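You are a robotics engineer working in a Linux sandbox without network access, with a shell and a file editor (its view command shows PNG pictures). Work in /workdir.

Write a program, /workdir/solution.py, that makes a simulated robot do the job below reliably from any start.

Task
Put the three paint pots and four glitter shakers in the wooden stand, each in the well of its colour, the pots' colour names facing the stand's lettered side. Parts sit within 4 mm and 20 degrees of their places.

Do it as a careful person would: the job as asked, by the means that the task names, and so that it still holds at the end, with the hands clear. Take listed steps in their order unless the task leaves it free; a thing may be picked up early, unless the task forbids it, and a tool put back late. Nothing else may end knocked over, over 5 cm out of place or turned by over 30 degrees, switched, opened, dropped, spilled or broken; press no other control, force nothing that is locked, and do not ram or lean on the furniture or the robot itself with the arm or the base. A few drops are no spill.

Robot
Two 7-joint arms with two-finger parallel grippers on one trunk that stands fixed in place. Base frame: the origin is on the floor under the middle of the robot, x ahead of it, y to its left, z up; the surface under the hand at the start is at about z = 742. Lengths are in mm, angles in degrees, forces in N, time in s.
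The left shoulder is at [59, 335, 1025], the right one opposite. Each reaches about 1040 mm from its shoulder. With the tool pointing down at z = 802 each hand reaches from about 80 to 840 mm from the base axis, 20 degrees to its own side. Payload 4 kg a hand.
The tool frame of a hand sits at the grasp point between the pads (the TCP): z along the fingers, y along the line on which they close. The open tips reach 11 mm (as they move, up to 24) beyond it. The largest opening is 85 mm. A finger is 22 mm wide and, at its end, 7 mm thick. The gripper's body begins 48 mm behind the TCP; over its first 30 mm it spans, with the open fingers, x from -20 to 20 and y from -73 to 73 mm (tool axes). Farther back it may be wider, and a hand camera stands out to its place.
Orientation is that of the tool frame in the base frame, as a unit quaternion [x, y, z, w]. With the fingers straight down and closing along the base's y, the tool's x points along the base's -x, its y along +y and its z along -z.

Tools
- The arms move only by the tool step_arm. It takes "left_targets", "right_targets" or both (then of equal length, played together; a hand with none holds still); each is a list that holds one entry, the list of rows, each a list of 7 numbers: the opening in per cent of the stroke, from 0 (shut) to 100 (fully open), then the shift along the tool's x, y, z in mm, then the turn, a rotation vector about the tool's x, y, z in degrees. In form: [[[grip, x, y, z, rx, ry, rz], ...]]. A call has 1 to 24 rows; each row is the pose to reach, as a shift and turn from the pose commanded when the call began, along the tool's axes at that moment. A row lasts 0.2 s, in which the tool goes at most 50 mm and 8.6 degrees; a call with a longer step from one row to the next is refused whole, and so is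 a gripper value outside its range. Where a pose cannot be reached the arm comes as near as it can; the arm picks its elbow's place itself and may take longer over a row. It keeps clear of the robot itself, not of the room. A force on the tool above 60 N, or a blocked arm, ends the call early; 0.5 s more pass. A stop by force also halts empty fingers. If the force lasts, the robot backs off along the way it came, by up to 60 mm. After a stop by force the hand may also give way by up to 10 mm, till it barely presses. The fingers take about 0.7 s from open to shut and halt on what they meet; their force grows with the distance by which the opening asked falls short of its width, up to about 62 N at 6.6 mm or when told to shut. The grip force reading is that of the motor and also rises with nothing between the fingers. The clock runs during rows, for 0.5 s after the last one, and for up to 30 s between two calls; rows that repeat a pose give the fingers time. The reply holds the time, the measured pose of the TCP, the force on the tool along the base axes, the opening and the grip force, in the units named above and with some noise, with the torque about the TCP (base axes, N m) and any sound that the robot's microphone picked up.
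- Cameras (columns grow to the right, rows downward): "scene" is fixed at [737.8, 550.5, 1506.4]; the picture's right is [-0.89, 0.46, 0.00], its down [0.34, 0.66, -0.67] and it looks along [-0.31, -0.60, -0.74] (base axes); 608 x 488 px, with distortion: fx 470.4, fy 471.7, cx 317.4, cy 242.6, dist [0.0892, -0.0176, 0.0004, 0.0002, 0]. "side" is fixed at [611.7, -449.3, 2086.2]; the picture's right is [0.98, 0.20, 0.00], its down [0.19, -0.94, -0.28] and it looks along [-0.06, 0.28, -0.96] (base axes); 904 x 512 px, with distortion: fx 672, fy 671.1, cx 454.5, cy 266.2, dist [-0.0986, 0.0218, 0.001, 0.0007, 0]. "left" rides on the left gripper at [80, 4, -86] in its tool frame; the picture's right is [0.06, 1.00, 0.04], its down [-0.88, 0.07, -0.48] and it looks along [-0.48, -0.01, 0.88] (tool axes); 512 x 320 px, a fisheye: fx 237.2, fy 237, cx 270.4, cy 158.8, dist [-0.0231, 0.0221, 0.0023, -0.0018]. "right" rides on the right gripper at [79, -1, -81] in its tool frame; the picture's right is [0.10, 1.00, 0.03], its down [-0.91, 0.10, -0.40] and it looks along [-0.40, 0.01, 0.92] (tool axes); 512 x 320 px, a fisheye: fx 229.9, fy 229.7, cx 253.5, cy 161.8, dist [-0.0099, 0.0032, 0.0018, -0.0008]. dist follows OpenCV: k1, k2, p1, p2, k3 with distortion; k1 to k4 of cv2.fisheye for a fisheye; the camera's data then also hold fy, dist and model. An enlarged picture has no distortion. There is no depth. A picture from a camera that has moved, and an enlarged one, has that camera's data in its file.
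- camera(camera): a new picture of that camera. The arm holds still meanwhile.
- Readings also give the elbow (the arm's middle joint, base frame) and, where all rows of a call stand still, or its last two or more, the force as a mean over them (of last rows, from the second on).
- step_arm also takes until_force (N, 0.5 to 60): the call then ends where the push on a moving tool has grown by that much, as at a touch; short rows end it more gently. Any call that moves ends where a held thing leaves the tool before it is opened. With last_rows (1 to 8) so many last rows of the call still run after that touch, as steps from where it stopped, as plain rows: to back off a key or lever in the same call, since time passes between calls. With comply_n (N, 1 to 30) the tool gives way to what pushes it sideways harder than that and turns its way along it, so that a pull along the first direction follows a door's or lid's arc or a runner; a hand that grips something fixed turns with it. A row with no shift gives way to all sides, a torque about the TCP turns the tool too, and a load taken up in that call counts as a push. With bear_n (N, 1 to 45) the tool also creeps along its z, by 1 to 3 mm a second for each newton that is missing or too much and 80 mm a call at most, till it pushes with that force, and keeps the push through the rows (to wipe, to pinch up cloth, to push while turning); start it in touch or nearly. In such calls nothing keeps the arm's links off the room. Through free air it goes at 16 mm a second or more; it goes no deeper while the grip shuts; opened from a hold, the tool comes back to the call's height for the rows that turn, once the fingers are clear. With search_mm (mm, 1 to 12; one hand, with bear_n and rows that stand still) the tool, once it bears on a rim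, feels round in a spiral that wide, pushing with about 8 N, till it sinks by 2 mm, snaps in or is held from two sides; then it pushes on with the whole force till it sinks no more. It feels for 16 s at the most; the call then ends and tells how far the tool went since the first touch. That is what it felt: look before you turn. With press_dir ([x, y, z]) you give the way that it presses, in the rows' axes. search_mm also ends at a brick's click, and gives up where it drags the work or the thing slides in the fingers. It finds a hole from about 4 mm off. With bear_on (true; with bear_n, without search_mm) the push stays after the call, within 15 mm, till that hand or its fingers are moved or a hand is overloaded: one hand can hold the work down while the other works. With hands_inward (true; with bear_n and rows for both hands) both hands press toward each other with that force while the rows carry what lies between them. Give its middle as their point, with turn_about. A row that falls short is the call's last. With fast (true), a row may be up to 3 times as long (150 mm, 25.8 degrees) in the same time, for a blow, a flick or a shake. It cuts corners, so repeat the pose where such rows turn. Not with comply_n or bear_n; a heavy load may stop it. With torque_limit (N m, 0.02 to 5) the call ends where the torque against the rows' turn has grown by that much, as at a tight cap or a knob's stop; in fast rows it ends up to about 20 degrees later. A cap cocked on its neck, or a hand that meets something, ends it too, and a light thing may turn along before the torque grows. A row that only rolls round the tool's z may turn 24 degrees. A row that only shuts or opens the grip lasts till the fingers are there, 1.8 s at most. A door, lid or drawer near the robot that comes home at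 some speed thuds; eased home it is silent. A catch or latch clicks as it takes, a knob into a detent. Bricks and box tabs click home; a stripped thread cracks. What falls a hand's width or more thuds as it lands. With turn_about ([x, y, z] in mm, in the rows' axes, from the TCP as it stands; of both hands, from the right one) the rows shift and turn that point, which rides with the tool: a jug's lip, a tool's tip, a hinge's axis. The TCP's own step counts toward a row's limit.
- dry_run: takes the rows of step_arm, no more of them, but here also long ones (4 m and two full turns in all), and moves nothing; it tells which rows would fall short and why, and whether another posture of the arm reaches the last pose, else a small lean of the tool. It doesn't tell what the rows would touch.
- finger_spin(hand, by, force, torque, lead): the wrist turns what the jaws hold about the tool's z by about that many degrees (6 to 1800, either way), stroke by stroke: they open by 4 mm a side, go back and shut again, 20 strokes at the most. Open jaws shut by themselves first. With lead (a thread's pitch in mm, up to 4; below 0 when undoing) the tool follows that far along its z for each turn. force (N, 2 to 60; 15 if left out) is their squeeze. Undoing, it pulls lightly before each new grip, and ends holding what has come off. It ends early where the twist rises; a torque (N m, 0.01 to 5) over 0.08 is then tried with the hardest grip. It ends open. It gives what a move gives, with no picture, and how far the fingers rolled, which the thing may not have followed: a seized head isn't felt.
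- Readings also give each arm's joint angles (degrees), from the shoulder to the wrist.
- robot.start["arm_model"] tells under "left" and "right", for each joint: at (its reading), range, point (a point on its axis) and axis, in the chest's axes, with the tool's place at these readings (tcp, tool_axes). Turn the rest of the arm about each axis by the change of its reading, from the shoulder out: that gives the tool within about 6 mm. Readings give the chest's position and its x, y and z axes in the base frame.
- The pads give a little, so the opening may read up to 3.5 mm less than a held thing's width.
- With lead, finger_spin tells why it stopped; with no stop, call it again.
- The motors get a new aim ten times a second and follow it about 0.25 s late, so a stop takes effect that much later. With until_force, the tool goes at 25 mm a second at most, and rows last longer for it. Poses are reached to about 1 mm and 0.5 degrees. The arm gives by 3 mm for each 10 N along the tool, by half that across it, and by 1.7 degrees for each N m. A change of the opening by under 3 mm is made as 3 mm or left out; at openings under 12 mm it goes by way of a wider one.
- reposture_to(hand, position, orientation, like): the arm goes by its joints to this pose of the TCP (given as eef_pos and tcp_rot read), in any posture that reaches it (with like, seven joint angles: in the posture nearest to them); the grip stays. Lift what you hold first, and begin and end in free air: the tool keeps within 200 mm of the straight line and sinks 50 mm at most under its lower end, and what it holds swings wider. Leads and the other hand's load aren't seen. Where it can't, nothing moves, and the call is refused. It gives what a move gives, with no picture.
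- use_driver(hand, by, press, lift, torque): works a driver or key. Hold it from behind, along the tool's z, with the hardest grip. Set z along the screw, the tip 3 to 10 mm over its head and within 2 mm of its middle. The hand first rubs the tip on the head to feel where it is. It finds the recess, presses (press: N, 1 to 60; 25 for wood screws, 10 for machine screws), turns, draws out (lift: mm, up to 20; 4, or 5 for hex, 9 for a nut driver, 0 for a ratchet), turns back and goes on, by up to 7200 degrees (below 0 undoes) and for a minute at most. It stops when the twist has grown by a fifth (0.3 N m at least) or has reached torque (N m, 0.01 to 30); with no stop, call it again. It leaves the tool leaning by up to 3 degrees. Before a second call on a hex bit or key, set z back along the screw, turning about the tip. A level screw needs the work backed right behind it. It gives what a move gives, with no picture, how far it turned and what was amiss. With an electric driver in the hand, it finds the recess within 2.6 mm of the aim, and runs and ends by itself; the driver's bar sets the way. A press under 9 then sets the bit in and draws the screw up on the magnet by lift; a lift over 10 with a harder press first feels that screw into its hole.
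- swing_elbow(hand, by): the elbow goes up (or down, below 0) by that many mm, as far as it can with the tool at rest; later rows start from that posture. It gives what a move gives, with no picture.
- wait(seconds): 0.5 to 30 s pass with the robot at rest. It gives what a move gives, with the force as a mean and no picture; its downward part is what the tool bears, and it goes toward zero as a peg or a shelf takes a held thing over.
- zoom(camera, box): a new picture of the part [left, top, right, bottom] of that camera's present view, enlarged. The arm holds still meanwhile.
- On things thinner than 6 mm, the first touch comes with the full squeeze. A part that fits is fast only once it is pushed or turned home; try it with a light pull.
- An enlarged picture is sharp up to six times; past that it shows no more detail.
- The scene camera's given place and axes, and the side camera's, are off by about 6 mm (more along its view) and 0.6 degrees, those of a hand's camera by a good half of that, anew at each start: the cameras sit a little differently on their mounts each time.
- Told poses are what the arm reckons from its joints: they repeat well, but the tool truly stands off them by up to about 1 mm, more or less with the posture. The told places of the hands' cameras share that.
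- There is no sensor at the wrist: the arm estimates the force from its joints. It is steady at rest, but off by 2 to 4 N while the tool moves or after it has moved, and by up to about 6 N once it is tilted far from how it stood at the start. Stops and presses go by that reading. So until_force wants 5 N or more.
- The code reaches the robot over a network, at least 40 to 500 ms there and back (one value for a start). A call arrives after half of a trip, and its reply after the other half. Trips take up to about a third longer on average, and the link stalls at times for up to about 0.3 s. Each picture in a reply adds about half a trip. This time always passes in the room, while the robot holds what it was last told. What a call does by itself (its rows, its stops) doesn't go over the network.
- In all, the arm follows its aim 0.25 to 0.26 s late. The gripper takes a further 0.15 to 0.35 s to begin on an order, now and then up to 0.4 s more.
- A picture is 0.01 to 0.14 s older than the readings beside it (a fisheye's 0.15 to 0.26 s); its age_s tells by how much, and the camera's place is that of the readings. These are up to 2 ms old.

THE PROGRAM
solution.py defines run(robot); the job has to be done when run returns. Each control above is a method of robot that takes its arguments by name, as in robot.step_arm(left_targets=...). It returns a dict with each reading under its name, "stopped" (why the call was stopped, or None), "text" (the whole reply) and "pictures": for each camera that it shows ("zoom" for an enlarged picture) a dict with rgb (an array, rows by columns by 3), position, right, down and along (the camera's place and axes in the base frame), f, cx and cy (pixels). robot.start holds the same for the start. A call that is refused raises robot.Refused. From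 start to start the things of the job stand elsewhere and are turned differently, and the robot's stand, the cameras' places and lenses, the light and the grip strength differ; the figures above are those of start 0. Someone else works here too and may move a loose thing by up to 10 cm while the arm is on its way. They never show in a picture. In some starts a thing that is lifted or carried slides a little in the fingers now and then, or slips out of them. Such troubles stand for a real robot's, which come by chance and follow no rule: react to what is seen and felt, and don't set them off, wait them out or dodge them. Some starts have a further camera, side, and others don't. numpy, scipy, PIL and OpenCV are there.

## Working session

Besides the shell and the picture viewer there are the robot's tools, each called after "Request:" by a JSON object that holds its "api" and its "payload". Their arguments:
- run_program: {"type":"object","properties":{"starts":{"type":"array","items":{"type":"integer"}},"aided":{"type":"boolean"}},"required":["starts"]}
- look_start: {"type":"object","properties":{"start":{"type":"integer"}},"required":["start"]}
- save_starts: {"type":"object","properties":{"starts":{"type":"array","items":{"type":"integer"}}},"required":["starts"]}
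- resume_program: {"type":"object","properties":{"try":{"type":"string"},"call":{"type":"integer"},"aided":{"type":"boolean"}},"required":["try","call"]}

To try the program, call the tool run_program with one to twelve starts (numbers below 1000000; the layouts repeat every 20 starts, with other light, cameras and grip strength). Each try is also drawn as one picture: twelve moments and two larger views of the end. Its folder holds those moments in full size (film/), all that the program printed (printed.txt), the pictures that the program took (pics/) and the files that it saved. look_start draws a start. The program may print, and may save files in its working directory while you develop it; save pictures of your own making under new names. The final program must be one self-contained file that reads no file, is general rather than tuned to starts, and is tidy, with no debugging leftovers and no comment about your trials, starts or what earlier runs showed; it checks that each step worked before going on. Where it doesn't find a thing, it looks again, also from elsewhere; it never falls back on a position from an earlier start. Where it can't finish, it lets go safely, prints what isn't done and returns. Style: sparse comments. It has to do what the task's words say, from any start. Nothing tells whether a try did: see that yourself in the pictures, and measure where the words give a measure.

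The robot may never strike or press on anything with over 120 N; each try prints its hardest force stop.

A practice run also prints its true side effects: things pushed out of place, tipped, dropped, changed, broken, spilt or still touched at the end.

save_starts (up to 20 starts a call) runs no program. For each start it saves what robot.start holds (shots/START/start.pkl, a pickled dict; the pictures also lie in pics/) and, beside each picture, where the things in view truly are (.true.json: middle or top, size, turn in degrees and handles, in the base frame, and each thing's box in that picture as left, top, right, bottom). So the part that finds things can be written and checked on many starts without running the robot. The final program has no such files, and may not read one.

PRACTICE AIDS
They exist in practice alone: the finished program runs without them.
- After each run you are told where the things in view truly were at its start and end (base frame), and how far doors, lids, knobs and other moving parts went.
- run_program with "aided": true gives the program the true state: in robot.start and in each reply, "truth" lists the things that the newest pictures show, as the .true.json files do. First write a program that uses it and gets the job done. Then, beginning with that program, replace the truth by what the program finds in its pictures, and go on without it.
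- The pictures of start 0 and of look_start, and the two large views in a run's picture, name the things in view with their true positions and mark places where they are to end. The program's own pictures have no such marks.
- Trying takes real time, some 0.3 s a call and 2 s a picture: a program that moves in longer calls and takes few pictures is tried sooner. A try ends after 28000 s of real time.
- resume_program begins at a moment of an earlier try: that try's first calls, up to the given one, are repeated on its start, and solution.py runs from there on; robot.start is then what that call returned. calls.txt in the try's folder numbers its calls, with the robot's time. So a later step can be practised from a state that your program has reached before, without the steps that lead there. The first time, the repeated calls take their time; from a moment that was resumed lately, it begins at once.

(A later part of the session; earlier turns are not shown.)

```bash
cd /workdir && mkdir -p dev && cat > dev/common.py <<'E'
import json,pickle,glob,numpy as np,cv2
def load(s):
    return pickle.load(open(f'/workdir/shots/{s}/start.pkl','rb'))
def truth(s):
    T={}
    for f in glob.glob(f'/workdir/shots/{s}/pics/*.true.json'):
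        for t in json.load(open(f))['things']:
            T[(t['name'],tuple(t.get('centre',t.get('top',[0]))))]=t
    return list(T.values())
E
python3 - <<'E'
import sys; sys.path.insert(0,'dev')
from common import *
for s in range(20):
    d=load(s)
    print('==',s,d['left_eef_pos'],d['right_eef_pos'],d['left_tcp_rot'],d['chest position'],{c:(p['rgb'].shape[:2],p['f'],p.get('model'),p['position'].round().tolist()) for c,p in d['pictures'].items()})
    for t in sorted(truth(s),key=lambda t:t['name']):
        if 'bottle' in t['name'] or 'lid' in t['name']: continue
        print('   ',t['name'],t.get('centre'),t['size'],t['yaw'],t['tilt'],t['foot_top_z'])
E
```

```text
== 0 [436.0, 146.5, 1048.2] [486.0, -243.6, 1027.0] [0.0, 1.0, 0.0, 0.0] [-0.0, -0.0, 1024.9] {'scene': ((488, 608), 470.4, 'radial', [738.0, 550.0, 1506.0]), 'right': ((320, 512), 229.9, 'fisheye', [408.0, -245.0, 1108.0]), 'left': ((320, 512), 237.2, 'fisheye', [355.0, 152.0, 1134.0]), 'side': ((512, 904), 672.0, 'radial', [612.0, -449.0, 2086.0])}
    black glitter shaker [394.0, -225.0, 781.0] [32.0, 32.0, 78.0] -136.0 0 [742.0, 820.0]
    gold glitter shaker [642.0, 291.0, 781.0] [32.0, 32.0, 78.0] -91.0 0 [742.0, 820.0]
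    paint stand [585.0, -131.0, 767.0] [228.0, 126.0, 50.0] -86.0 0 [742.0, 792.0]
    pink glitter shaker [516.0, 59.0, 781.0] [32.0, 32.0, 78.0] 14.0 0 [742.0, 820.0]
    pot of purple paint [566.0, 206.0, 767.0] [60.0, 60.0, 50.0] -50.0 0 [742.0, 792.0]
    pot of red paint [523.0, -378.0, 767.0] [60.0, 60.0, 50.0] -89.0 0 [742.0, 792.0]
    pot of white paint [669.0, 170.0, 767.0] [60.0, 60.0, 50.0] -4.0 0 [742.0, 792.0]
    teal glitter shaker [460.0, -355.0, 781.0] [32.0, 32.0, 78.0] -29.0 0 [742.0, 820.0]
    wooden stirring stick [630.0, 73.0, 815.0] [149.0, 17.0, 2.0] -6.0 67 [746.0, 885.0]
== 1 [525.1, 140.8, 1018.7] [481.3, -357.7, 1007.1] [0.0, 1.0, 0.0, 0.001] [-0.1, -0.0, 1024.8] {'scene': ((488, 608), 523.3, 'radial', [900.0, -497.0, 1598.0]), 'right': ((320, 512), 238.4, 'fisheye', [406.0, -364.0, 1091.0]), 'left': ((320, 512), 241.1, 'fisheye', [444.0, 137.0, 1098.0]), 'side': ((512, 904), 564.0, 'radial', [680.0, 332.0, 2182.0])}
    black glitter shaker [471.0, -52.0, 781.0] [32.0, 32.0, 78.0] 108.0 0 [742.0, 820.0]
    brush jar [625.0, 135.0, 800.0] [81.0, 81.0, 116.0] 36.0 0 [742.0, 858.0]
    gold glitter shaker [453.0, -349.0, 781.0] [32.0, 32.0, 78.0] 133.0 0 [742.0, 820.0]
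    paint stand [635.0, -80.0, 767.0] [228.0, 126.0, 50.0] -84.0 0 [742.0, 792.0]
    pink glitter shaker [648.0, 431.0, 781.0] [32.0, 32.0, 78.0] -141.0 0 [742.0, 820.0]
    pot of purple paint [765.0, 179.0, 767.0] [60.0, 60.0, 50.0] 109.0 0 [742.0, 792.0]
    pot of red paint [408.0, -85.0, 767.0] [60.0, 60.0, 50.0] 72.0 0 [742.0, 792.0]
    pot of white paint [468.0, -198.0, 767.0] [60.0, 60.0, 50.0] 116.0 0 [742.0, 792.0]
    teal glitter shaker [645.0, 282.0, 781.0] [32.0, 32.0, 78.0] -82.0 0 [742.0, 820.0]
    wooden stirring stick [610.0, 136.0, 817.0] [152.0, 17.0, 2.0] 44.0 67 [746.0, 888.0]
== 2 [484.1, 247.3, 997.2] [446.4, -110.6, 1052.1] [0.0, 1.0, 0.0, 0.001] [-0.0, -0.0, 1024.9] {'scene': ((488, 608), 663.0, 'radial', [1003.0, 1008.0, 1598.0]), 'right': ((320, 512), 252.8, 'fisheye', [374.0, -105.0, 1131.0]), 'left': ((320, 512), 244.7, 'fisheye', [403.0, 243.0, 1079.0]), 'side': ((512, 904), 460.5, 'radial', [533.0, 226.0, 1842.0])}
    black glitter shaker [549.0, -194.0, 781.0] [32.0, 32.0, 78.0] 13.0 0 [742.0, 820.0]
    brush jar [641.0, 211.0, 802.0] [83.0, 83.0, 120.0] -18.0 0 [742.0, 862.0]
    gold glitter shaker [610.0, 478.0, 781.0] [32.0, 32.0, 78.0] 160.0 0 [742.0, 820.0]
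    mixing beaker [437.0, 410.0, 792.0] [74.0, 72.0, 100.0] 97.0 0 [742.0, 842.0]
    paint stand [593.0, 8.0, 767.0] [228.0, 126.0, 50.0] -83.0 0 [742.0, 792.0]
    pink glitter shaker [484.0, -11.0, 781.0] [32.0, 32.0, 78.0] 93.0 0 [742.0, 820.0]
    pot of purple paint [508.0, -273.0, 767.0] [60.0, 60.0, 50.0] -152.0 0 [742.0, 792.0]
    pot of red paint [716.0, 348.0, 767.0] [60.0, 60.0, 50.0] 102.0 0 [742.0, 792.0]
    pot of white paint [362.0, -82.0, 767.0] [60.0, 60.0, 50.0] 178.0 0 [742.0, 792.0]
    teal glitter shaker [601.0, 284.0, 781.0] [32.0, 32.0, 78.0] 91.0 0 [742.0, 820.0]
    wooden stirring stick [633.0, 224.0, 819.0] [156.0, 18.0, 2.0] -10.0 67 [747.0, 892.0]
== 3 [375.6, 19.3, 1009.5] [518.9, -352.3, 1007.0] [0.0, 1.0, 0.0, 0.0] [-0.1, 0.0, 1024.8] {'scene': ((488, 608), 502.1, 'radial', [124.0, -755.0, 1545.0]), 'right': ((320, 512), 224.8, 'fisheye', [441.0, -349.0, 1088.0]), 'left': ((320, 512), 246.8, 'fisheye', [294.0, 20.0, 1091.0]), 'side': ((512, 904), 533.7, 'radial', [737.0, 60.0, 1857.0])}
    black glitter shaker [718.0, 236.0, 783.0] [32.0, 32.0, 78.0] -167.0 0 [744.0, 822.0]
    gold glitter shaker [494.0, -307.0, 783.0] [32.0, 32.0, 78.0] -42.0 0 [744.0, 822.0]
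    paint stand [564.0, -121.0, 769.0] [228.0, 126.0, 50.0] -87.0 0 [744.0, 794.0]
    pink glitter shaker [571.0, 218.0, 783.0] [32.0, 32.0, 78.0] 53.0 0 [744.0, 822.0]
    pot of purple paint [618.0, 363.0, 769.0] [60.0, 60.0, 50.0] 11.0 0 [744.0, 794.0]
    pot of red paint [354.0, -307.0, 769.0] [60.0, 60.0, 50.0] -107.0 0 [744.0, 794.0]
    pot of white paint [371.0, -437.0, 769.0] [60.0, 60.0, 50.0] -167.0 0 [744.0, 794.0]
    teal glitter shaker [548.0, -489.0, 783.0] [32.0, 32.0, 78.0] 53.0 0 [744.0, 822.0]
    wooden stirring stick [548.0, 94.0, 819.0] [152.0, 17.0, 2.0] 22.0 67 [748.0, 890.0]
== 4 [509.5, 189.4, 1028.3] [488.3, -239.0, 1026.6] [0.001, 1.0, 0.001, 0.001] [0.2, 0.0, 1024.7] {'scene': ((488, 608), 663.0, 'radial', [1082.0, 643.0, 1845.0]), 'right': ((320, 512), 235.7, 'fisheye', [409.0, -242.0, 1110.0]), 'left': ((320, 512), 234.3, 'fisheye', [429.0, 187.0, 1111.0]), 'side': ((512, 904), 658.7, 'radial', [612.0, -246.0, 2192.0])}
    black glitter shaker [455.0, -72.0, 781.0] [32.0, 32.0, 78.0] -116.0 0 [742.0, 820.0]
    brush jar [662.0, 57.0, 797.0] [76.0, 76.0, 109.0] -53.0 0 [742.0, 852.0]
    gold glitter shaker [493.0, -211.0, 781.0] [32.0, 32.0, 78.0] 40.0 0 [742.0, 820.0]
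    paint stand [602.0, -154.0, 767.0] [228.0, 126.0, 50.0] -99.0 0 [742.0, 792.0]
    pink glitter shaker [722.0, 164.0, 781.0] [32.0, 32.0, 78.0] -12.0 0 [742.0, 820.0]
    pot of purple paint [430.0, -456.0, 767.0] [60.0, 60.0, 50.0] 175.0 0 [742.0, 792.0]
    pot of red paint [826.0, 174.0, 767.0] [60.0, 60.0, 50.0] -36.0 0 [742.0, 792.0]
    pot of white paint [659.0, 329.0, 767.0] [60.0, 60.0, 50.0] -82.0 0 [742.0, 792.0]
    teal glitter shaker [422.0, -333.0, 781.0] [32.0, 32.0, 78.0] -158.0 0 [742.0, 820.0]
    wooden stirring stick [662.0, 72.0, 813.0] [143.0, 16.0, 2.0] -45.0 67 [746.0, 879.0]
== 5 [450.8, 90.0, 1043.5] [484.6, -398.4, 1026.1] [0.0, 1.0, 0.0, 0.0] [0.1, -0.2, 1024.8] {'scene': ((488, 608), 663.0, 'radial', [184.0, -673.0, 1431.0]), 'right': ((320, 512), 242.8, 'fisheye', [405.0, -404.0, 1106.0]), 'left': ((320, 512), 246.5, 'fisheye', [372.0, 95.0, 1124.0]), 'side': ((512, 904), 468.6, 'radial', [627.0, 75.0, 1846.0])}
    black glitter shaker [738.0, 216.0, 776.0] [32.0, 32.0, 78.0] 139.0 0 [737.0, 815.0]
    brush jar [622.0, 207.0, 793.0] [78.0, 78.0, 112.0] -12.0 0 [737.0, 849.0]
    gold glitter shaker [528.0, -225.0, 776.0] [32.0, 32.0, 78.0] 74.0 0 [737.0, 815.0]
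    paint stand [631.0, 8.0, 762.0] [228.0, 126.0, 50.0] -87.0 0 [737.0, 787.0]
    pink glitter shaker [577.0, -321.0, 776.0] [32.0, 32.0, 78.0] 150.0 0 [737.0, 815.0]
    pot of purple paint [632.0, 378.0, 762.0] [60.0, 60.0, 50.0] 22.0 0 [737.0, 787.0]
    pot of red paint [766.0, 333.0, 762.0] [60.0, 60.0, 50.0] 65.0 0 [737.0, 787.0]
    pot of white paint [523.0, -120.0, 762.0] [60.0, 60.0, 50.0] 91.0 0 [737.0, 787.0]
    teal glitter shaker [401.0, -130.0, 776.0] [32.0, 32.0, 78.0] 108.0 0 [737.0, 815.0]
    wooden stirring stick [613.0, 218.0, 809.0] [146.0, 17.0, 2.0] -3.0 67 [741.0, 877.0]
== 6 [516.0, 169.5, 1033.3] [418.3, -192.5, 1074.2] [0.0, 1.0, 0.0, 0.0] [-0.0, -0.1, 1024.9] {'scene': ((488, 608), 459.2, 'radial', [769.0, 493.0, 1596.0]), 'right': ((320, 512), 250.8, 'fisheye', [344.0, -197.0, 1154.0]), 'left': ((320, 512), 237.7, 'fisheye', [432.0, 176.0, 1114.0]), 'side': ((512, 904), 464.3, 'radial', [622.0, -288.0, 1787.0])}
    black glitter shaker [377.0, -338.0, 771.0] [32.0, 32.0, 78.0] 30.0 0 [732.0, 810.0]
    brush jar [607.0, 162.0, 786.0] [76.0, 76.0, 109.0] 19.0 0 [732.0, 841.0]
    gold glitter shaker [460.0, -460.0, 771.0] [32.0, 32.0, 78.0] -171.0 0 [732.0, 810.0]
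    paint stand [524.0, -49.0, 757.0] [228.0, 126.0, 50.0] -73.0 0 [732.0, 782.0]
    pink glitter shaker [468.0, -320.0, 771.0] [32.0, 32.0, 78.0] -50.0 0 [732.0, 810.0]
    pot of purple paint [533.0, 222.0, 757.0] [60.0, 60.0, 50.0] -83.0 0 [732.0, 782.0]
    pot of red paint [695.0, 248.0, 757.0] [60.0, 60.0, 50.0] 169.0 0 [732.0, 782.0]
    pot of white paint [445.0, -234.0, 757.0] [60.0, 60.0, 50.0] 122.0 0 [732.0, 782.0]
    teal glitter shaker [576.0, 364.0, 771.0] [32.0, 32.0, 78.0] 110.0 0 [732.0, 810.0]
    wooden stirring stick [593.0, 167.0, 802.0] [142.0, 16.0, 2.0] 27.0 67 [736.0, 868.0]
== 7 [468.0, 277.4, 1097.1] [450.2, -95.6, 1067.0] [-0.002, 1.0, -0.003, 0.001] [-0.0, 0.0, 1024.8] {'scene': ((488, 608), 463.1, 'radial', [871.0, 725.0, 1498.0]), 'right': ((320, 512), 218.4, 'fisheye', [369.0, -100.0, 1146.0]), 'left': ((320, 512), 214.6, 'fisheye', [391.0, 283.0, 1178.0]), 'side': ((512, 904), 661.9, 'radial', [720.0, 31.0, 1830.0])}
    black glitter shaker [535.0, 52.0, 780.0] [34.0, 34.0, 73.0] -145.0 0 [744.0, 817.0]
    brush jar [649.0, 283.0, 799.0] [77.0, 77.0, 110.0] 52.0 0 [744.0, 854.0]
    gold glitter shaker [655.0, -309.0, 780.0] [34.0, 34.0, 73.0] 130.0 0 [744.0, 817.0]
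    mixing beaker [477.0, 334.0, 794.0] [74.0, 72.0, 100.0] 168.0 0 [744.0, 844.0]
    paint stand [661.0, 73.0, 767.0] [240.0, 133.0, 47.0] -78.0 0 [744.0, 790.0]
    pink glitter shaker [556.0, -226.0, 780.0] [34.0, 34.0, 73.0] -69.0 0 [744.0, 817.0]
    pot of purple paint [762.0, 381.0, 767.0] [63.0, 63.0, 47.0] -145.0 0 [744.0, 790.0]
    pot of red paint [646.0, 392.0, 767.0] [63.0, 63.0, 47.0] -71.0 0 [744.0, 790.0]
    pot of white paint [503.0, -32.0, 767.0] [63.0, 63.0, 47.0] 16.0 0 [744.0, 790.0]
    teal glitter shaker [602.0, 506.0, 780.0] [34.0, 34.0, 73.0] 169.0 0 [744.0, 817.0]
    wooden stirring stick [636.0, 280.0, 815.0] [144.0, 16.0, 2.0] 60.0 67 [747.0, 882.0]
== 8 [487.5, 240.5, 1052.8] [517.4, -165.9, 1007.2] [-0.001, 1.0, 0.0, 0.001] [-0.1, -0.1, 1024.7] {'scene': ((488, 608), 561.5, 'radial', [684.0, 700.0, 1536.0]), 'right': ((320, 512), 236.7, 'fisheye', [435.0, -163.0, 1093.0]), 'left': ((320, 512), 229.2, 'fisheye', [405.0, 237.0, 1137.0]), 'side': ((512, 904), 672.0, 'radial', [340.0, -70.0, 2230.0])}
    black glitter shaker [501.0, -392.0, 782.0] [32.0, 32.0, 78.0] -31.0 0 [743.0, 821.0]
    gold glitter shaker [453.0, -250.0, 782.0] [32.0, 32.0, 78.0] -86.0 0 [743.0, 821.0]
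    paint stand [652.0, -12.0, 768.0] [228.0, 126.0, 50.0] -77.0 0 [743.0, 793.0]
    pink glitter shaker [637.0, 271.0, 782.0] [32.0, 32.0, 78.0] -82.0 0 [743.0, 821.0]
    pot of purple paint [732.0, 350.0, 768.0] [60.0, 60.0, 50.0] 79.0 0 [743.0, 793.0]
    pot of red paint [628.0, -370.0, 768.0] [60.0, 60.0, 50.0] 11.0 0 [743.0, 793.0]
    pot of white paint [456.0, -19.0, 768.0] [60.0, 60.0, 50.0] 168.0 0 [743.0, 793.0]
    teal glitter shaker [770.0, 250.0, 782.0] [32.0, 32.0, 78.0] 164.0 0 [743.0, 821.0]
    wooden stirring stick [634.0, 181.0, 813.0] [141.0, 16.0, 2.0] 51.0 67 [747.0, 878.0]
== 9 [515.6, 171.4, 1028.7] [463.2, -284.7, 1060.8] [0.0, 1.0, 0.0, 0.0] [0.1, -0.2, 1024.7] {'scene': ((488, 608), 451.7, 'radial', [947.0, 510.0, 1552.0]), 'right': ((320, 512), 231.9, 'fisheye', [386.0, -282.0, 1146.0]), 'left': ((320, 512), 230.3, 'fisheye', [432.0, 172.0, 1112.0]), 'side': ((512, 904), 490.4, 'radial', [676.0, 13.0, 1857.0])}
    black glitter shaker [698.0, 287.0, 780.0] [32.0, 32.0, 78.0] 41.0 0 [741.0, 819.0]
    gold glitter shaker [657.0, 414.0, 780.0] [32.0, 32.0, 78.0] 167.0 0 [741.0, 819.0]
    paint stand [574.0, -32.0, 766.0] [228.0, 126.0, 50.0] -80.0 0 [741.0, 791.0]
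    pink glitter shaker [447.0, -426.0, 780.0] [32.0, 32.0, 78.0] -94.0 0 [741.0, 819.0]
    pot of purple paint [453.0, -362.0, 766.0] [60.0, 60.0, 50.0] -162.0 0 [741.0, 791.0]
    pot of red paint [454.0, -102.0, 766.0] [60.0, 60.0, 50.0] 32.0 0 [741.0, 791.0]
    pot of white paint [620.0, 268.0, 766.0] [60.0, 60.0, 50.0] -122.0 0 [741.0, 791.0]
    teal glitter shaker [361.0, -249.0, 780.0] [32.0, 32.0, 78.0] 34.0 0 [741.0, 819.0]
    wooden stirring stick [689.0, 209.0, 814.0] [149.0, 17.0, 2.0] -56.0 67 [745.0, 883.0]
== 10 [496.3, 221.6, 1036.6] [519.0, -160.4, 1030.5] [-0.001, 1.0, -0.001, 0.001] [0.1, -0.1, 1025.0] {'scene': ((488, 608), 656.4, 'radial', [1340.0, 614.0, 1569.0]), 'right': ((320, 512), 240.4, 'fisheye', [439.0, -163.0, 1111.0]), 'left': ((320, 512), 235.5, 'fisheye', [411.0, 217.0, 1117.0]), 'side': ((512, 904), 405.0, 'radial', [406.0, 278.0, 1854.0])}
    black glitter shaker [280.0, -243.0, 772.0] [32.0, 32.0, 78.0] -122.0 0 [733.0, 811.0]
    brush jar [504.0, 203.0, 790.0] [79.0, 79.0, 114.0] 1.0 0 [733.0, 847.0]
    gold glitter shaker [309.0, -52.0, 772.0] [32.0, 32.0, 78.0] -57.0 0 [733.0, 811.0]
    paint stand [480.0, 11.0, 758.0] [228.0, 126.0, 50.0] -78.0 0 [733.0, 783.0]
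    pink glitter shaker [332.0, -324.0, 772.0] [32.0, 32.0, 78.0] 108.0 0 [733.0, 811.0]
    pot of purple paint [620.0, 350.0, 758.0] [60.0, 60.0, 50.0] 74.0 0 [733.0, 783.0]
    pot of red paint [509.0, 310.0, 758.0] [60.0, 60.0, 50.0] 33.0 0 [733.0, 783.0]
    pot of white paint [542.0, 456.0, 758.0] [60.0, 60.0, 50.0] 99.0 0 [733.0, 783.0]
    teal glitter shaker [294.0, -134.0, 772.0] [32.0, 32.0, 78.0] 72.0 0 [733.0, 811.0]
    wooden stirring stick [492.0, 212.0, 806.0] [149.0, 17.0, 2.0] 10.0 67 [737.0, 876.0]
== 11 [492.5, 229.4, 983.6] [564.2, -273.4, 968.6] [0.0, 1.0, 0.0, 0.0] [-0.1, 0.1, 1024.7] {'scene': ((488, 608), 488.5, 'radial', [992.0, 351.0, 1439.0]), 'right': ((320, 512), 243.6, 'fisheye', [479.0, -267.0, 1054.0]), 'left': ((320, 512), 219.0, 'fisheye', [408.0, 226.0, 1067.0]), 'side': ((512, 904), 588.2, 'radial', [454.0, 140.0, 2087.0])}
    black glitter shaker [486.0, 413.0, 729.0] [31.0, 31.0, 74.0] -85.0 0 [692.0, 766.0]
    gold glitter shaker [576.0, 248.0, 729.0] [31.0, 31.0, 74.0] 25.0 0 [692.0, 766.0]
    paint stand [511.0, -38.0, 716.0] [216.0, 120.0, 47.0] -99.0 0 [692.0, 740.0]
    pink glitter shaker [366.0, -80.0, 729.0] [31.0, 31.0, 74.0] 171.0 0 [692.0, 766.0]
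    pot of purple paint [390.0, 117.0, 716.0] [57.0, 57.0, 47.0] 55.0 0 [692.0, 740.0]
    pot of red paint [356.0, -262.0, 716.0] [57.0, 57.0, 47.0] 113.0 0 [692.0, 740.0]
    pot of white paint [660.0, 272.0, 716.0] [57.0, 57.0, 47.0] 67.0 0 [692.0, 740.0]
    teal glitter shaker [440.0, -226.0, 729.0] [31.0, 31.0, 74.0] 94.0 0 [692.0, 766.0]
    wooden stirring stick [587.0, 139.0, 768.0] [154.0, 17.0, 2.0] 14.0 67 [696.0, 840.0]
== 12 [529.8, 119.6, 1011.1] [470.9, -271.5, 1044.7] [0.0, 1.0, 0.0, 0.0] [0.0, 0.0, 1024.9] {'scene': ((488, 608), 510.8, 'radial', [897.0, 209.0, 1562.0]), 'right': ((320, 512), 229.2, 'fisheye', [396.0, -267.0, 1128.0]), 'left': ((320, 512), 236.9, 'fisheye', [454.0, 118.0, 1092.0]), 'side': ((512, 904), 630.4, 'radial', [194.0, 108.0, 1665.0])}
    black glitter shaker [576.0, 151.0, 732.0] [30.0, 30.0, 72.0] -147.0 0 [696.0, 768.0]
    brush jar [627.0, 85.0, 745.0] [69.0, 69.0, 99.0] 17.0 0 [696.0, 795.0]
    gold glitter shaker [439.0, -60.0, 732.0] [30.0, 30.0, 72.0] -95.0 0 [696.0, 768.0]
    paint stand [609.0, -122.0, 719.0] [212.0, 117.0, 46.0] -86.0 0 [696.0, 742.0]
    pink glitter shaker [611.0, 250.0, 732.0] [30.0, 30.0, 72.0] 52.0 0 [696.0, 768.0]
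    pot of purple paint [691.0, 156.0, 719.0] [56.0, 56.0, 46.0] 117.0 0 [696.0, 742.0]
    pot of red paint [436.0, -384.0, 719.0] [56.0, 56.0, 46.0] -170.0 0 [696.0, 742.0]
    pot of white paint [467.0, -117.0, 719.0] [56.0, 56.0, 46.0] -6.0 0 [696.0, 742.0]
    teal glitter shaker [464.0, -203.0, 732.0] [30.0, 30.0, 72.0] -32.0 0 [696.0, 768.0]
    wooden stirring stick [615.0, 89.0, 759.0] [129.0, 15.0, 2.0] 25.0 67 [699.0, 819.0]
== 13 [476.6, 261.2, 1011.0] [446.7, -110.1, 1095.7] [-0.001, 1.0, 0.0, -0.001] [-0.1, 0.1, 1024.7] {'scene': ((488, 608), 656.4, 'radial', [1102.0, 506.0, 1904.0]), 'right': ((320, 512), 237.3, 'fisheye', [362.0, -112.0, 1183.0]), 'left': ((320, 512), 247.3, 'fisheye', [394.0, 256.0, 1091.0]), 'side': ((512, 904), 692.3, 'radial', [120.0, 66.0, 1860.0])}
    black glitter shaker [404.0, -191.0, 778.0] [32.0, 32.0, 78.0] 77.0 0 [739.0, 817.0]
    brush jar [561.0, 143.0, 797.0] [81.0, 81.0, 117.0] -4.0 0 [739.0, 856.0]
    gold glitter shaker [646.0, 278.0, 778.0] [32.0, 32.0, 78.0] 178.0 0 [739.0, 817.0]
    paint stand [469.0, -27.0, 764.0] [228.0, 126.0, 50.0] -78.0 0 [739.0, 789.0]
    pink glitter shaker [406.0, -509.0, 778.0] [32.0, 32.0, 78.0] -169.0 0 [739.0, 817.0]
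    pot of purple paint [413.0, -407.0, 764.0] [60.0, 60.0, 50.0] -99.0 0 [739.0, 789.0]
    pot of red paint [532.0, 240.0, 764.0] [60.0, 60.0, 50.0] 57.0 0 [739.0, 789.0]
    pot of white paint [373.0, -299.0, 764.0] [60.0, 60.0, 50.0] 26.0 0 [739.0, 789.0]
    teal glitter shaker [539.0, 430.0, 778.0] [32.0, 32.0, 78.0] -101.0 0 [739.0, 817.0]
    wooden stirring stick [550.0, 153.0, 814.0] [153.0, 17.0, 2.0] 4.0 67 [743.0, 885.0]
== 14 [491.0, 232.6, 981.0] [517.8, -163.9, 1022.0] [0.001, 1.0, 0.0, 0.0] [-0.1, 0.1, 1024.8] {'scene': ((488, 608), 500.3, 'radial', [986.0, 387.0, 1616.0]), 'right': ((320, 512), 243.3, 'fisheye', [434.0, -163.0, 1106.0]), 'left': ((320, 512), 228.7, 'fisheye', [416.0, 232.0, 1061.0]), 'side': ((512, 904), 665.3, 'radial', [111.0, -63.0, 1823.0])}
    black glitter shaker [376.0, -252.0, 769.0] [32.0, 32.0, 78.0] 138.0 0 [730.0, 808.0]
    gold glitter shaker [522.0, 220.0, 769.0] [32.0, 32.0, 78.0] 152.0 0 [730.0, 808.0]
    paint stand [545.0, -84.0, 755.0] [228.0, 126.0, 50.0] -80.0 0 [730.0, 780.0]
    pink glitter shaker [445.0, -366.0, 769.0] [32.0, 32.0, 78.0] 104.0 0 [730.0, 808.0]
    pot of purple paint [419.0, -194.0, 755.0] [60.0, 60.0, 50.0] -171.0 0 [730.0, 780.0]
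    pot of red paint [683.0, 278.0, 755.0] [60.0, 60.0, 50.0] 15.0 0 [730.0, 780.0]
    pot of white paint [550.0, 417.0, 755.0] [60.0, 60.0, 50.0] 87.0 0 [730.0, 780.0]
    teal glitter shaker [453.0, -485.0, 769.0] [32.0, 32.0, 78.0] 140.0 0 [730.0, 808.0]
    wooden stirring stick [662.0, 110.0, 802.0] [145.0, 16.0, 2.0] -42.0 67 [734.0, 869.0]
== 15 [517.2, 167.7, 1026.3] [504.4, -313.9, 1011.7] [0.001, 1.0, 0.0, 0.001] [0.1, 0.1, 1024.8] {'scene': ((488, 608), 438.5, 'radial', [993.0, 442.0, 1642.0]), 'right': ((320, 512), 236.3, 'fisheye', [425.0, -317.0, 1098.0]), 'left': ((320, 512), 224.2, 'fisheye', [430.0, 171.0, 1112.0]), 'side': ((512, 904), 557.2, 'radial', [631.0, -296.0, 1819.0])}
    black glitter shaker [617.0, -297.0, 782.0] [32.0, 32.0, 78.0] -88.0 0 [743.0, 821.0]
    brush jar [695.0, 104.0, 799.0] [77.0, 77.0, 111.0] 3.0 0 [743.0, 855.0]
    gold glitter shaker [553.0, -303.0, 782.0] [32.0, 32.0, 78.0] 21.0 0 [743.0, 821.0]
    paint stand [646.0, -76.0, 768.0] [228.0, 126.0, 50.0] -95.0 0 [743.0, 793.0]
    pink glitter shaker [519.0, -401.0, 782.0] [32.0, 32.0, 78.0] -46.0 0 [743.0, 821.0]
    pot of purple paint [692.0, 396.0, 768.0] [60.0, 60.0, 50.0] 47.0 0 [743.0, 793.0]
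    pot of red paint [695.0, 273.0, 768.0] [60.0, 60.0, 50.0] -175.0 0 [743.0, 793.0]
    pot of white paint [797.0, 267.0, 768.0] [60.0, 60.0, 50.0] 39.0 0 [743.0, 793.0]
    teal glitter shaker [512.0, 11.0, 782.0] [32.0, 32.0, 78.0] -98.0 0 [743.0, 821.0]
    wooden stirring stick [683.0, 112.0, 815.0] [145.0, 16.0, 2.0] 11.0 67 [747.0, 883.0]
== 16 [482.0, 250.4, 1013.5] [442.5, -123.9, 1075.1] [0.001, 1.0, 0.0, 0.001] [0.2, -0.1, 1024.8] {'scene': ((488, 608), 643.5, 'radial', [1076.0, 755.0, 1787.0]), 'right': ((320, 512), 236.8, 'fisheye', [367.0, -120.0, 1156.0]), 'left': ((320, 512), 248.0, 'fisheye', [400.0, 257.0, 1097.0]), 'side': ((512, 904), 645.8, 'radial', [725.0, 50.0, 2222.0])}
    black glitter shaker [400.0, -125.0, 786.0] [32.0, 32.0, 84.0] -63.0 0 [744.0, 828.0]
    brush jar [634.0, 163.0, 800.0] [78.0, 78.0, 112.0] -27.0 0 [744.0, 857.0]
    gold glitter shaker [620.0, 250.0, 786.0] [32.0, 32.0, 84.0] 14.0 0 [744.0, 828.0]
    paint stand [559.0, -68.0, 771.0] [224.0, 124.0, 54.0] -81.0 0 [744.0, 798.0]
    pink glitter shaker [433.0, -330.0, 786.0] [32.0, 32.0, 84.0] -100.0 0 [744.0, 828.0]
    pot of purple paint [739.0, 252.0, 771.0] [59.0, 59.0, 54.0] -7.0 0 [744.0, 798.0]
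    pot of red paint [513.0, -473.0, 771.0] [59.0, 59.0, 54.0] 65.0 0 [744.0, 798.0]
    pot of white paint [679.0, 352.0, 771.0] [59.0, 59.0, 54.0] -13.0 0 [744.0, 798.0]
    teal glitter shaker [509.0, -225.0, 786.0] [32.0, 32.0, 84.0] -129.0 0 [744.0, 828.0]
    wooden stirring stick [627.0, 176.0, 817.0] [147.0, 17.0, 2.0] -18.0 67 [748.0, 885.0]
== 17 [375.7, 17.9, 1054.2] [442.5, -315.5, 1082.9] [0.0, 1.0, 0.001, 0.0] [-0.0, -0.0, 1024.9] {'scene': ((488, 608), 408.8, 'radial', [722.0, 482.0, 1630.0]), 'right': ((320, 512), 241.6, 'fisheye', [367.0, -318.0, 1166.0]), 'left': ((320, 512), 237.9, 'fisheye', [294.0, 23.0, 1136.0]), 'side': ((512, 904), 652.2, 'radial', [266.0, -17.0, 1822.0])}
    black glitter shaker [349.0, -233.0, 770.0] [32.0, 32.0, 78.0] 16.0 0 [731.0, 809.0]
    gold glitter shaker [443.0, -274.0, 770.0] [32.0, 32.0, 78.0] 90.0 0 [731.0, 809.0]
    paint stand [518.0, -110.0, 756.0] [228.0, 126.0, 50.0] -87.0 0 [731.0, 781.0]
    pink glitter shaker [369.0, -183.0, 770.0] [32.0, 32.0, 78.0] -94.0 0 [731.0, 809.0]
    pot of purple paint [612.0, 328.0, 756.0] [60.0, 60.0, 50.0] 59.0 0 [731.0, 781.0]
    pot of red paint [557.0, 186.0, 756.0] [60.0, 60.0, 50.0] -69.0 0 [731.0, 781.0]
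    pot of white paint [676.0, 186.0, 756.0] [60.0, 60.0, 50.0] -9.0 0 [731.0, 781.0]
    teal glitter shaker [330.0, -347.0, 770.0] [32.0, 32.0, 78.0] 95.0 0 [731.0, 809.0]
== 18 [415.9, 196.2, 1087.3] [431.5, -158.7, 1088.8] [-0.001, 1.0, 0.0, 0.001] [-0.0, -0.0, 1025.0] {'scene': ((488, 608), 418.0, 'radial', [731.0, 628.0, 1602.0]), 'right': ((320, 512), 241.9, 'fisheye', [352.0, -158.0, 1172.0]), 'left': ((320, 512), 228.4, 'fisheye', [336.0, 200.0, 1167.0]), 'side': ((512, 904), 665.3, 'radial', [733.0, -30.0, 1794.0])}
    black glitter shaker [467.0, -27.0, 777.0] [30.0, 30.0, 76.0] -47.0 0 [739.0, 815.0]
    gold glitter shaker [545.0, -125.0, 777.0] [30.0, 30.0, 76.0] 106.0 0 [739.0, 815.0]
    paint stand [600.0, 6.0, 764.0] [215.0, 119.0, 49.0] -105.0 0 [739.0, 788.0]
    pink glitter shaker [470.0, -233.0, 777.0] [30.0, 30.0, 76.0] -122.0 0 [739.0, 815.0]
    pot of purple paint [712.0, 338.0, 764.0] [56.0, 56.0, 49.0] 12.0 0 [739.0, 788.0]
    pot of red paint [588.0, 280.0, 764.0] [56.0, 56.0, 49.0] -129.0 0 [739.0, 788.0]
    pot of white paint [607.0, 441.0, 764.0] [56.0, 56.0, 49.0] -78.0 0 [739.0, 788.0]
    teal glitter shaker [490.0, -295.0, 777.0] [30.0, 30.0, 76.0] 87.0 0 [739.0, 815.0]
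    wooden stirring stick [669.0, 208.0, 816.0] [155.0, 18.0, 2.0] 15.0 67 [743.0, 888.0]
== 19 [511.5, 183.2, 1007.1] [454.4, -298.3, 1052.5] [-0.001, 1.0, 0.0, -0.001] [0.1, 0.1, 1024.8] {'scene': ((488, 608), 501.4, 'radial', [968.0, 495.0, 1554.0]), 'right': ((320, 512), 241.1, 'fisheye', [381.0, -303.0, 1133.0]), 'left': ((320, 512), 235.7, 'fisheye', [429.0, 180.0, 1085.0]), 'side': ((512, 904), 447.3, 'radial', [513.0, 203.0, 1857.0])}
    black glitter shaker [434.0, -348.0, 777.0] [32.0, 32.0, 78.0] -61.0 0 [738.0, 816.0]
    brush jar [582.0, 58.0, 799.0] [84.0, 84.0, 120.0] -15.0 0 [738.0, 859.0]
    gold glitter shaker [484.0, -285.0, 777.0] [32.0, 32.0, 78.0] -58.0 0 [738.0, 816.0]
    paint stand [579.0, -123.0, 763.0] [228.0, 126.0, 50.0] -82.0 0 [738.0, 788.0]
    pink glitter shaker [591.0, 251.0, 777.0] [32.0, 32.0, 78.0] 56.0 0 [738.0, 816.0]
    pot of purple paint [637.0, 362.0, 763.0] [60.0, 60.0, 50.0] 117.0 0 [738.0, 788.0]
    pot of red paint [399.0, -458.0, 763.0] [60.0, 60.0, 50.0] -65.0 0 [738.0, 788.0]
    pot of white paint [756.0, 178.0, 763.0] [60.0, 60.0, 50.0] 92.0 0 [738.0, 788.0]
    teal glitter shaker [434.0, -97.0, 777.0] [32.0, 32.0, 78.0] 118.0 0 [738.0, 816.0]
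    wooden stirring stick [572.0, 71.0, 816.0] [157.0, 18.0, 2.0] -7.0 67 [743.0, 889.0]
```

```bash
cd /workdir && python3 - <<'E'
import sys; sys.path.insert(0,'dev')
from common import *
for k in range(0,20,4):
    ims=[]
    for s in range(k,k+4):
        d=load(s)
        im=d['pictures']['side']['rgb']
        ims.append(cv2.resize(im,(904,512)))
    cv2.imwrite(f'dev/side{k}.png',np.vstack([np.hstack(ims[:2]),np.hstack(ims[2:])])[...,::-1])
E
```

```text
(no output)
```

View /workdir/dev/side0.png

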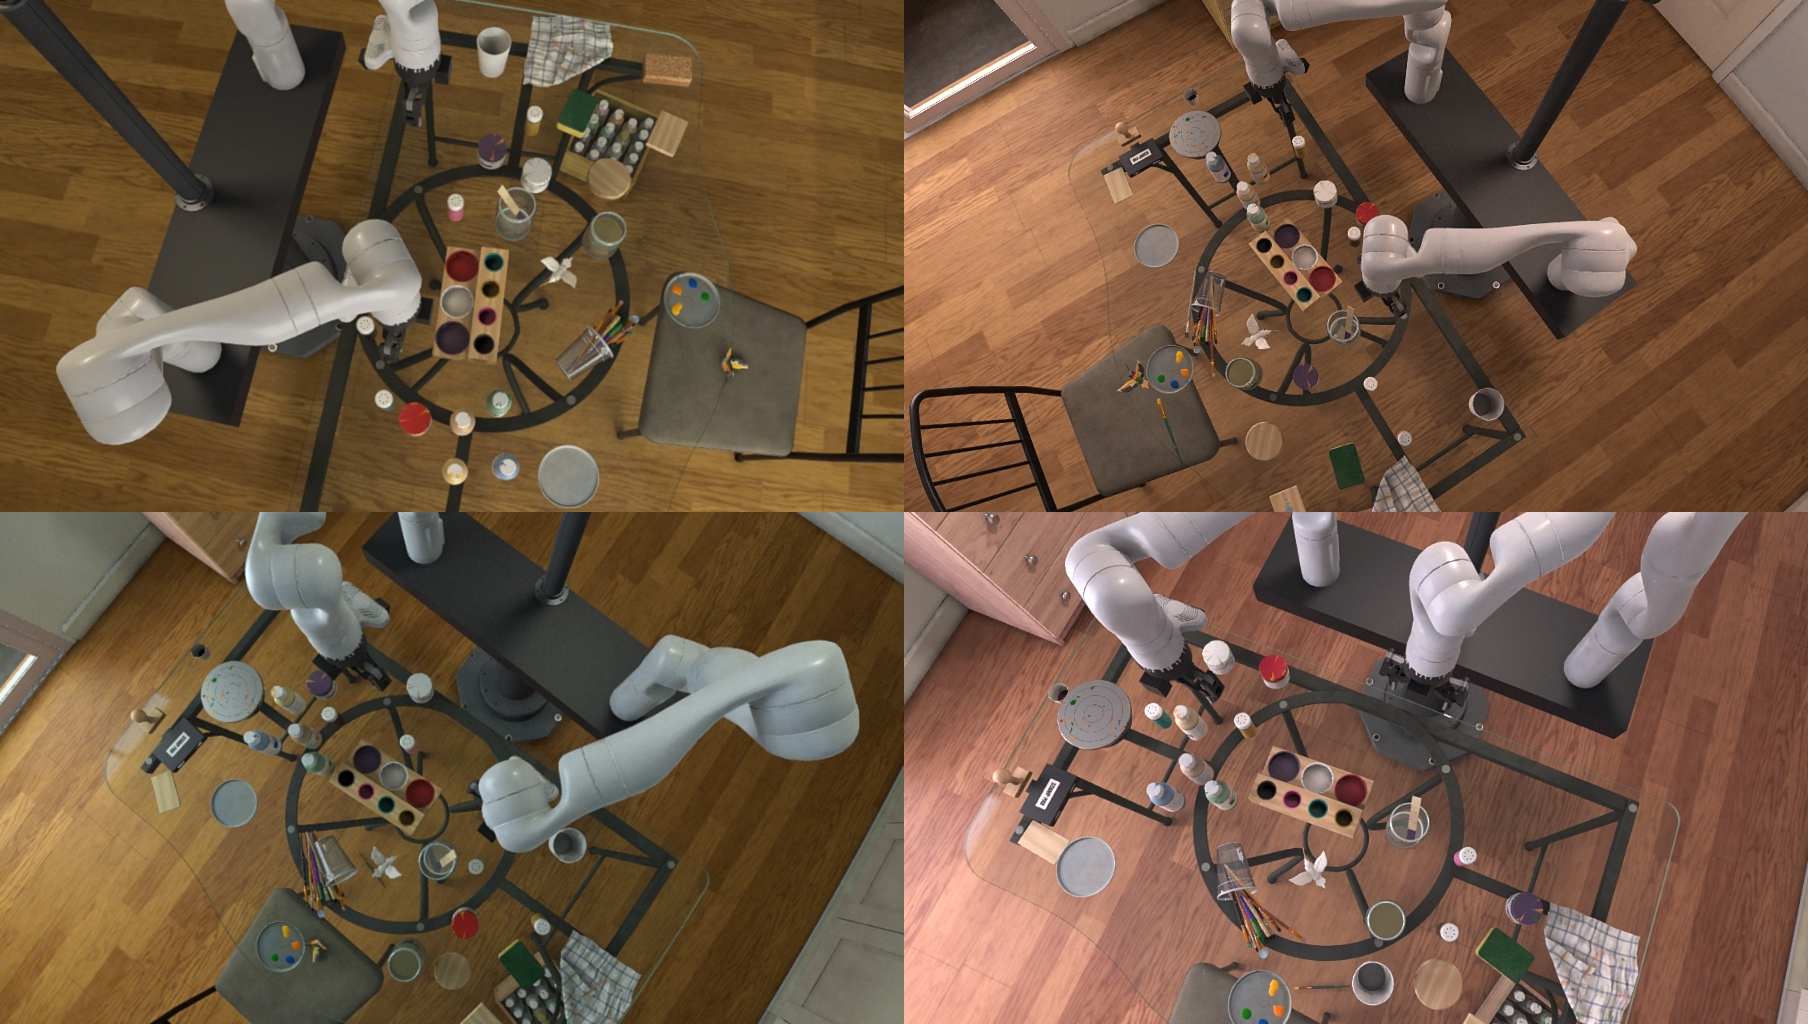

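```bash
cd /workdir && cat > dev/lib0.py <<'E'
import numpy as np, cv2, pickle, time
from scipy.spatial.transform import Rotation as Rot

def tool_R(yaw, pitch=0.0):
    R0=np.diag([-1.,1,-1])
    return Rot.from_euler('z',yaw,degrees=True).as_matrix()@Rot.from_euler('y',-pitch,degrees=True).as_matrix()@R0

class Arms:
    def __init__(s,robot):
        s.r=robot; s.last=robot.start
        s.p={h:np.array(robot.start[h+'_eef_pos'],float) for h in ('left','right')}
        s.R={h:Rot.from_quat(robot.start[h+'_tcp_rot']).as_matrix() for h in ('left','right')}
        s.g={h:100. for h in ('left','right')}
    def move(s,h,p,R=None,g=None,step=45,hold=0,**kw):
        R=s.R[h] if R is None else R
        g=s.g[h] if g is None else g
        d=s.R[h].T@(np.array(p,float)-s.p[h]); rv=Rot.from_matrix(s.R[h].T@R).as_rotvec(degrees=True)
        n=max(1,int(np.ceil(max(np.linalg.norm(d)/step,np.linalg.norm(rv)/8))))
        if n+hold>24:
            s.move(h,(s.p[h]+np.array(p))/2,s.R[h]@Rot.from_rotvec(rv/2,degrees=True).as_matrix(),g,step,**kw)
            return s.move(h,p,R,g,step,hold,**kw)
        rows=[[float(g)]+(d*i/n).tolist()+(rv*i/n).tolist() for i in range(1,n+1)]
        rows+=[rows[-1]]*hold
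        o=s.r.step_arm(**{h+'_targets':[rows]},**kw)
        s.p[h]=np.array(p,float); s.R[h]=R; s.g[h]=g; s.last=o
        print(h,np.round(p,1),'->',o[h+'_eef_pos'],o[h+'_tcp_rot'],o[h+'_joint angles'],o[h+'_force'],o[h+'_width'],o['stopped'],o['time_s'],list(o['pictures']))
        return o
def project(c,P):
    P=np.atleast_2d(np.asarray(P,float))-c['position']
    X=np.stack([P@c['right'],P@c['down'],P@c['along']],-1)
    fy=c.get('fy',c['f']); m=c.get('model')
    if m=='fisheye':
        k=c['dist']; r=np.hypot(X[...,0],X[...,1])+1e-9; th=np.arctan2(r,X[...,2])
        td=th*(1+k[0]*th**2+k[1]*th**4+k[2]*th**6+k[3]*th**8)
        x=X[...,0]/r*td; y=X[...,1]/r*td
    else:
        x=X[...,0]/X[...,2]; y=X[...,1]/X[...,2]
        if m=='radial':
            k1,k2,p1,p2,k3=c['dist']; r2=x*x+y*y; f=1+k1*r2+k2*r2*r2+k3*r2**3
            x,y=x*f+2*p1*x*y+p2*(r2+2*x*x),y*f+p1*(r2+2*y*y)+2*p2*x*y
    return np.stack([c['f']*x+c['cx'],fy*y+c['cy']],-1)
E
cat dev/lib0.py > solution.py; cat >> solution.py <<'E'
def run(robot):
    A=Arms(robot); out=[]
    def z(cam,P,half,c=None):
        c=c or robot.camera(camera=cam)['pictures'][cam]
        u,v=project(c,P)[0]
        t=time.time()
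        o=robot.zoom(camera=cam,box=[int(u-half),int(v-half*.7),int(u+half),int(v+half*.7)])
        print(time.time()-t,o['text'],{k:(v.shape if k=='rgb' else v) for k,v in o['pictures']['zoom'].items()})
        out.append(o['pictures']['zoom'])
    P=robot.start['pictures']
    z('right',[585,-131,780],80,P['right'])
    z('right',[500,-370,780],50,P['right'])
    z('left',[600,190,780],60,P['left'])
    z('side',[585,-131,780],90,P['side'])
    o=A.move('right',[400,-140,900],tool_R(0,25))
    print(o['text'])
    z('right',[560,-131,770],130)
    o=A.move('left',[480,200,900],tool_R(0,10))
    z('left',[600,200,770],100)
    pickle.dump(out,open('z.pkl','wb'))
E
```

```text
(no output)
```

Request:
{"api": "run_program", "payload": {"starts": [0], "aided": true}}

```text
start 0: the program ran to its end; ended at 7 s after 10 calls; force stops 0; side effects: none; picture: runs/002_start0/film.png
truly, at the start (base frame, mm): paint stand middle [585.0, -131.0, 767.0], turned -86.0 degrees; pot of red paint middle [523.0, -378.0, 767.0], turned -89.0 degrees; pot of white paint middle [669.0, 170.0, 767.0], turned -4.0 degrees; pot of purple paint middle [566.0, 206.0, 767.0], turned -50.0 degrees; teal glitter shaker middle [460.0, -355.0, 781.0], turned -29.0 degrees; gold glitter shaker middle [642.0, 291.0, 781.0], turned -91.0 degrees; pink glitter shaker middle [516.0, 59.0, 781.0], turned 14.0 degrees; black glitter shaker middle [394.0, -225.0, 781.0], turned -136.0 degrees; bottle cap middle [613.0, -367.0, 859.0], turned -99.0 degrees; bottle cap middle [672.0, -320.0, 859.0], turned -43.0 degrees; pot lid middle [523.0, -378.0, 789.0], turned -89.0 degrees; bottle of orange paint middle [613.0, -367.0, 803.0], turned -99.0 degrees; pot lid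 middle [566.0, 206.0, 789.0], turned -50.0 degrees; bottle cap middle [616.0, -458.0, 859.0], turned -91.0 degrees; bottle of green paint middle [672.0, -320.0, 803.0], turned -43.0 degrees; wooden stirring stick middle [630.0, 73.0, 815.0], turned -6.0 degrees
truly, at the end (base frame, mm): paint stand middle [585.0, -131.0, 767.0], turned -86.0 degrees; pot of red paint middle [523.0, -378.0, 767.0], turned -89.0 degrees; pot of white paint middle [669.0, 170.0, 767.0], turned -4.0 degrees; pot of purple paint middle [566.0, 206.0, 767.0], turned -50.0 degrees; teal glitter shaker middle [460.0, -355.0, 781.0], turned -29.0 degrees; gold glitter shaker middle [642.0, 291.0, 781.0], turned -91.0 degrees; pink glitter shaker middle [516.0, 59.0, 781.0], turned 14.0 degrees; black glitter shaker middle [394.0, -225.0, 781.0], turned -136.0 degrees; pot lid middle [566.0, 206.0, 789.0], turned -50.0 degrees; wooden stirring stick middle [630.0, 73.0, 815.0], turned -6.0 degrees; pot lid middle [669.0, 170.0, 789.0], turned -4.0 degrees; brush jar middle [639.0, 61.0, 799.0], turned -14.0 degrees; mixing beaker middle [527.0, 434.0, 792.0], turned 88.0 degrees; pot lid middle [523.0, -378.0, 789.0], turned -89.0 degrees; bottle cap middle [613.0, -367.0, 859.0], turned -99.0 degrees; sponge middle [737.0, 344.0, 758.0]
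), 'down': array([0.9117, 0.0945, 0.3999]), 'along': array([ 0.4005,  0.0129, -0.9162]), 'f': 954.0, 'cx': 643.1, 'cy': 444.3, 'age_s': 0.194, 'rgb': (512, 512, 3)}
0.9260404109954834 4.00 times; it has an f, cx and cy of its own {'position': array([ 355.3,  151.9, 1133.7]), 'right': array([-0.0584,  0.9972, -0.0453]), 'down': array([0.8765, 0.0729, 0.4758]), 'along': array([ 0.4778, -0.012 , -0.8784]), 'f': 949.1, 'cx': 159.8, 'cy': 141.8, 'age_s': 0.218, 'rgb': (512, 512, 3)}
0.9692389965057373 4.05 times; it has an f, cx and cy of its own {'position': array([ 611.7, -449.3, 2086.2]), 'right': array([0.9806, 0.1958, 0.    ]), 'down': array([ 0.1878, -0.9403, -0.2837]), 'along': array([-0.0556,  0.2782, -0.9589]), 'f': 2722.3, 'cx': 380.6, 'cy': 122.8, 'age_s': 0.097, 'rgb': (513, 904, 3)}
right [ 400 -140  900] -> [399.7, -139.4, 900.1] [0.001, 0.976, 0.0, 0.217] [11.2, 17.4, -37.6, 129.5, 60.5, 33.0, 82.7] [1.3, -2.0, 0.1] 85.2 None 3.9 []
time_s: 3.9
left_eef_pos: [435.9, 146.7, 1048.2]
left_tcp_rot: [0.0, 1.0, 0.0, 0.0]
left_force: [1.7, -0.3, -0.5]
left_ft_torque: [0.04, 0.18, 0.02]
left_width: 85.2
left_grasp_force: 0.0
left_joint angles: [-9.1, 22.8, -51.1, 86.6, 17.8, 79.2, 136.9]
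left_elbow: [215.0, 362.9, 1415.0]
right_eef_pos: [399.7, -139.4, 900.1]
right_tcp_rot: [0.001, 0.976, 0.0, 0.217]
right_force: [1.3, -2.0, 0.1]
right_ft_torque: [0.38, 0.26, 0.19]
right_width: 85.2
right_grasp_force: 0.0
right_joint angles: [11.2, 17.4, -37.6, 129.5, 60.5, 33.0, 82.7]
right_elbow: [181.1, -312.9, 1428.0]
right joints allow a turn about the tool's z of: [360.0, -100.0]
chest position: [-0.1, 0.1, 1024.9]
chest axes: [[1.0, 0.0, 0.0001], [0.0, 1.0, -0.0001], [-0.0001, 0.0001, 1.0]]
1.3284554481506348 1.54 times; it has an f, cx and cy of its own {'position': array([ 295. , -141.3,  940.6]), 'right': array([-0.0738,  0.9952, -0.0634]), 'down': array([0.6575, 0.0964, 0.7472]), 'along': array([ 0.7498,  0.0135, -0.6615]), 'f': 353.1, 'cx': 254.4, 'cy': 182.7, 'age_s': 0.185, 'rgb': (512, 512, 3)}
left [480 200 900] -> [479.7, 200.0, 900.0] [0.001, 0.996, 0.001, 0.085] [-11.1, 28.3, -42.5, 109.1, 33.5, 45.2, 130.5] [1.8, -0.5, -1.4] 85.2 None 6.4 []
0.9287528991699219 2.22 times; it has an f, cx and cy of its own {'position': array([385.5, 205. , 970.4]), 'right': array([-0.0497,  0.9974, -0.0522]), 'down': array([0.7821, 0.0713, 0.619 ]), 'along': array([ 0.6211, -0.01  , -0.7836]), 'f': 526.1, 'cx': 268.8, 'cy': 164.5, 'age_s': 0.223, 'rgb': (512, 512, 3)}
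```

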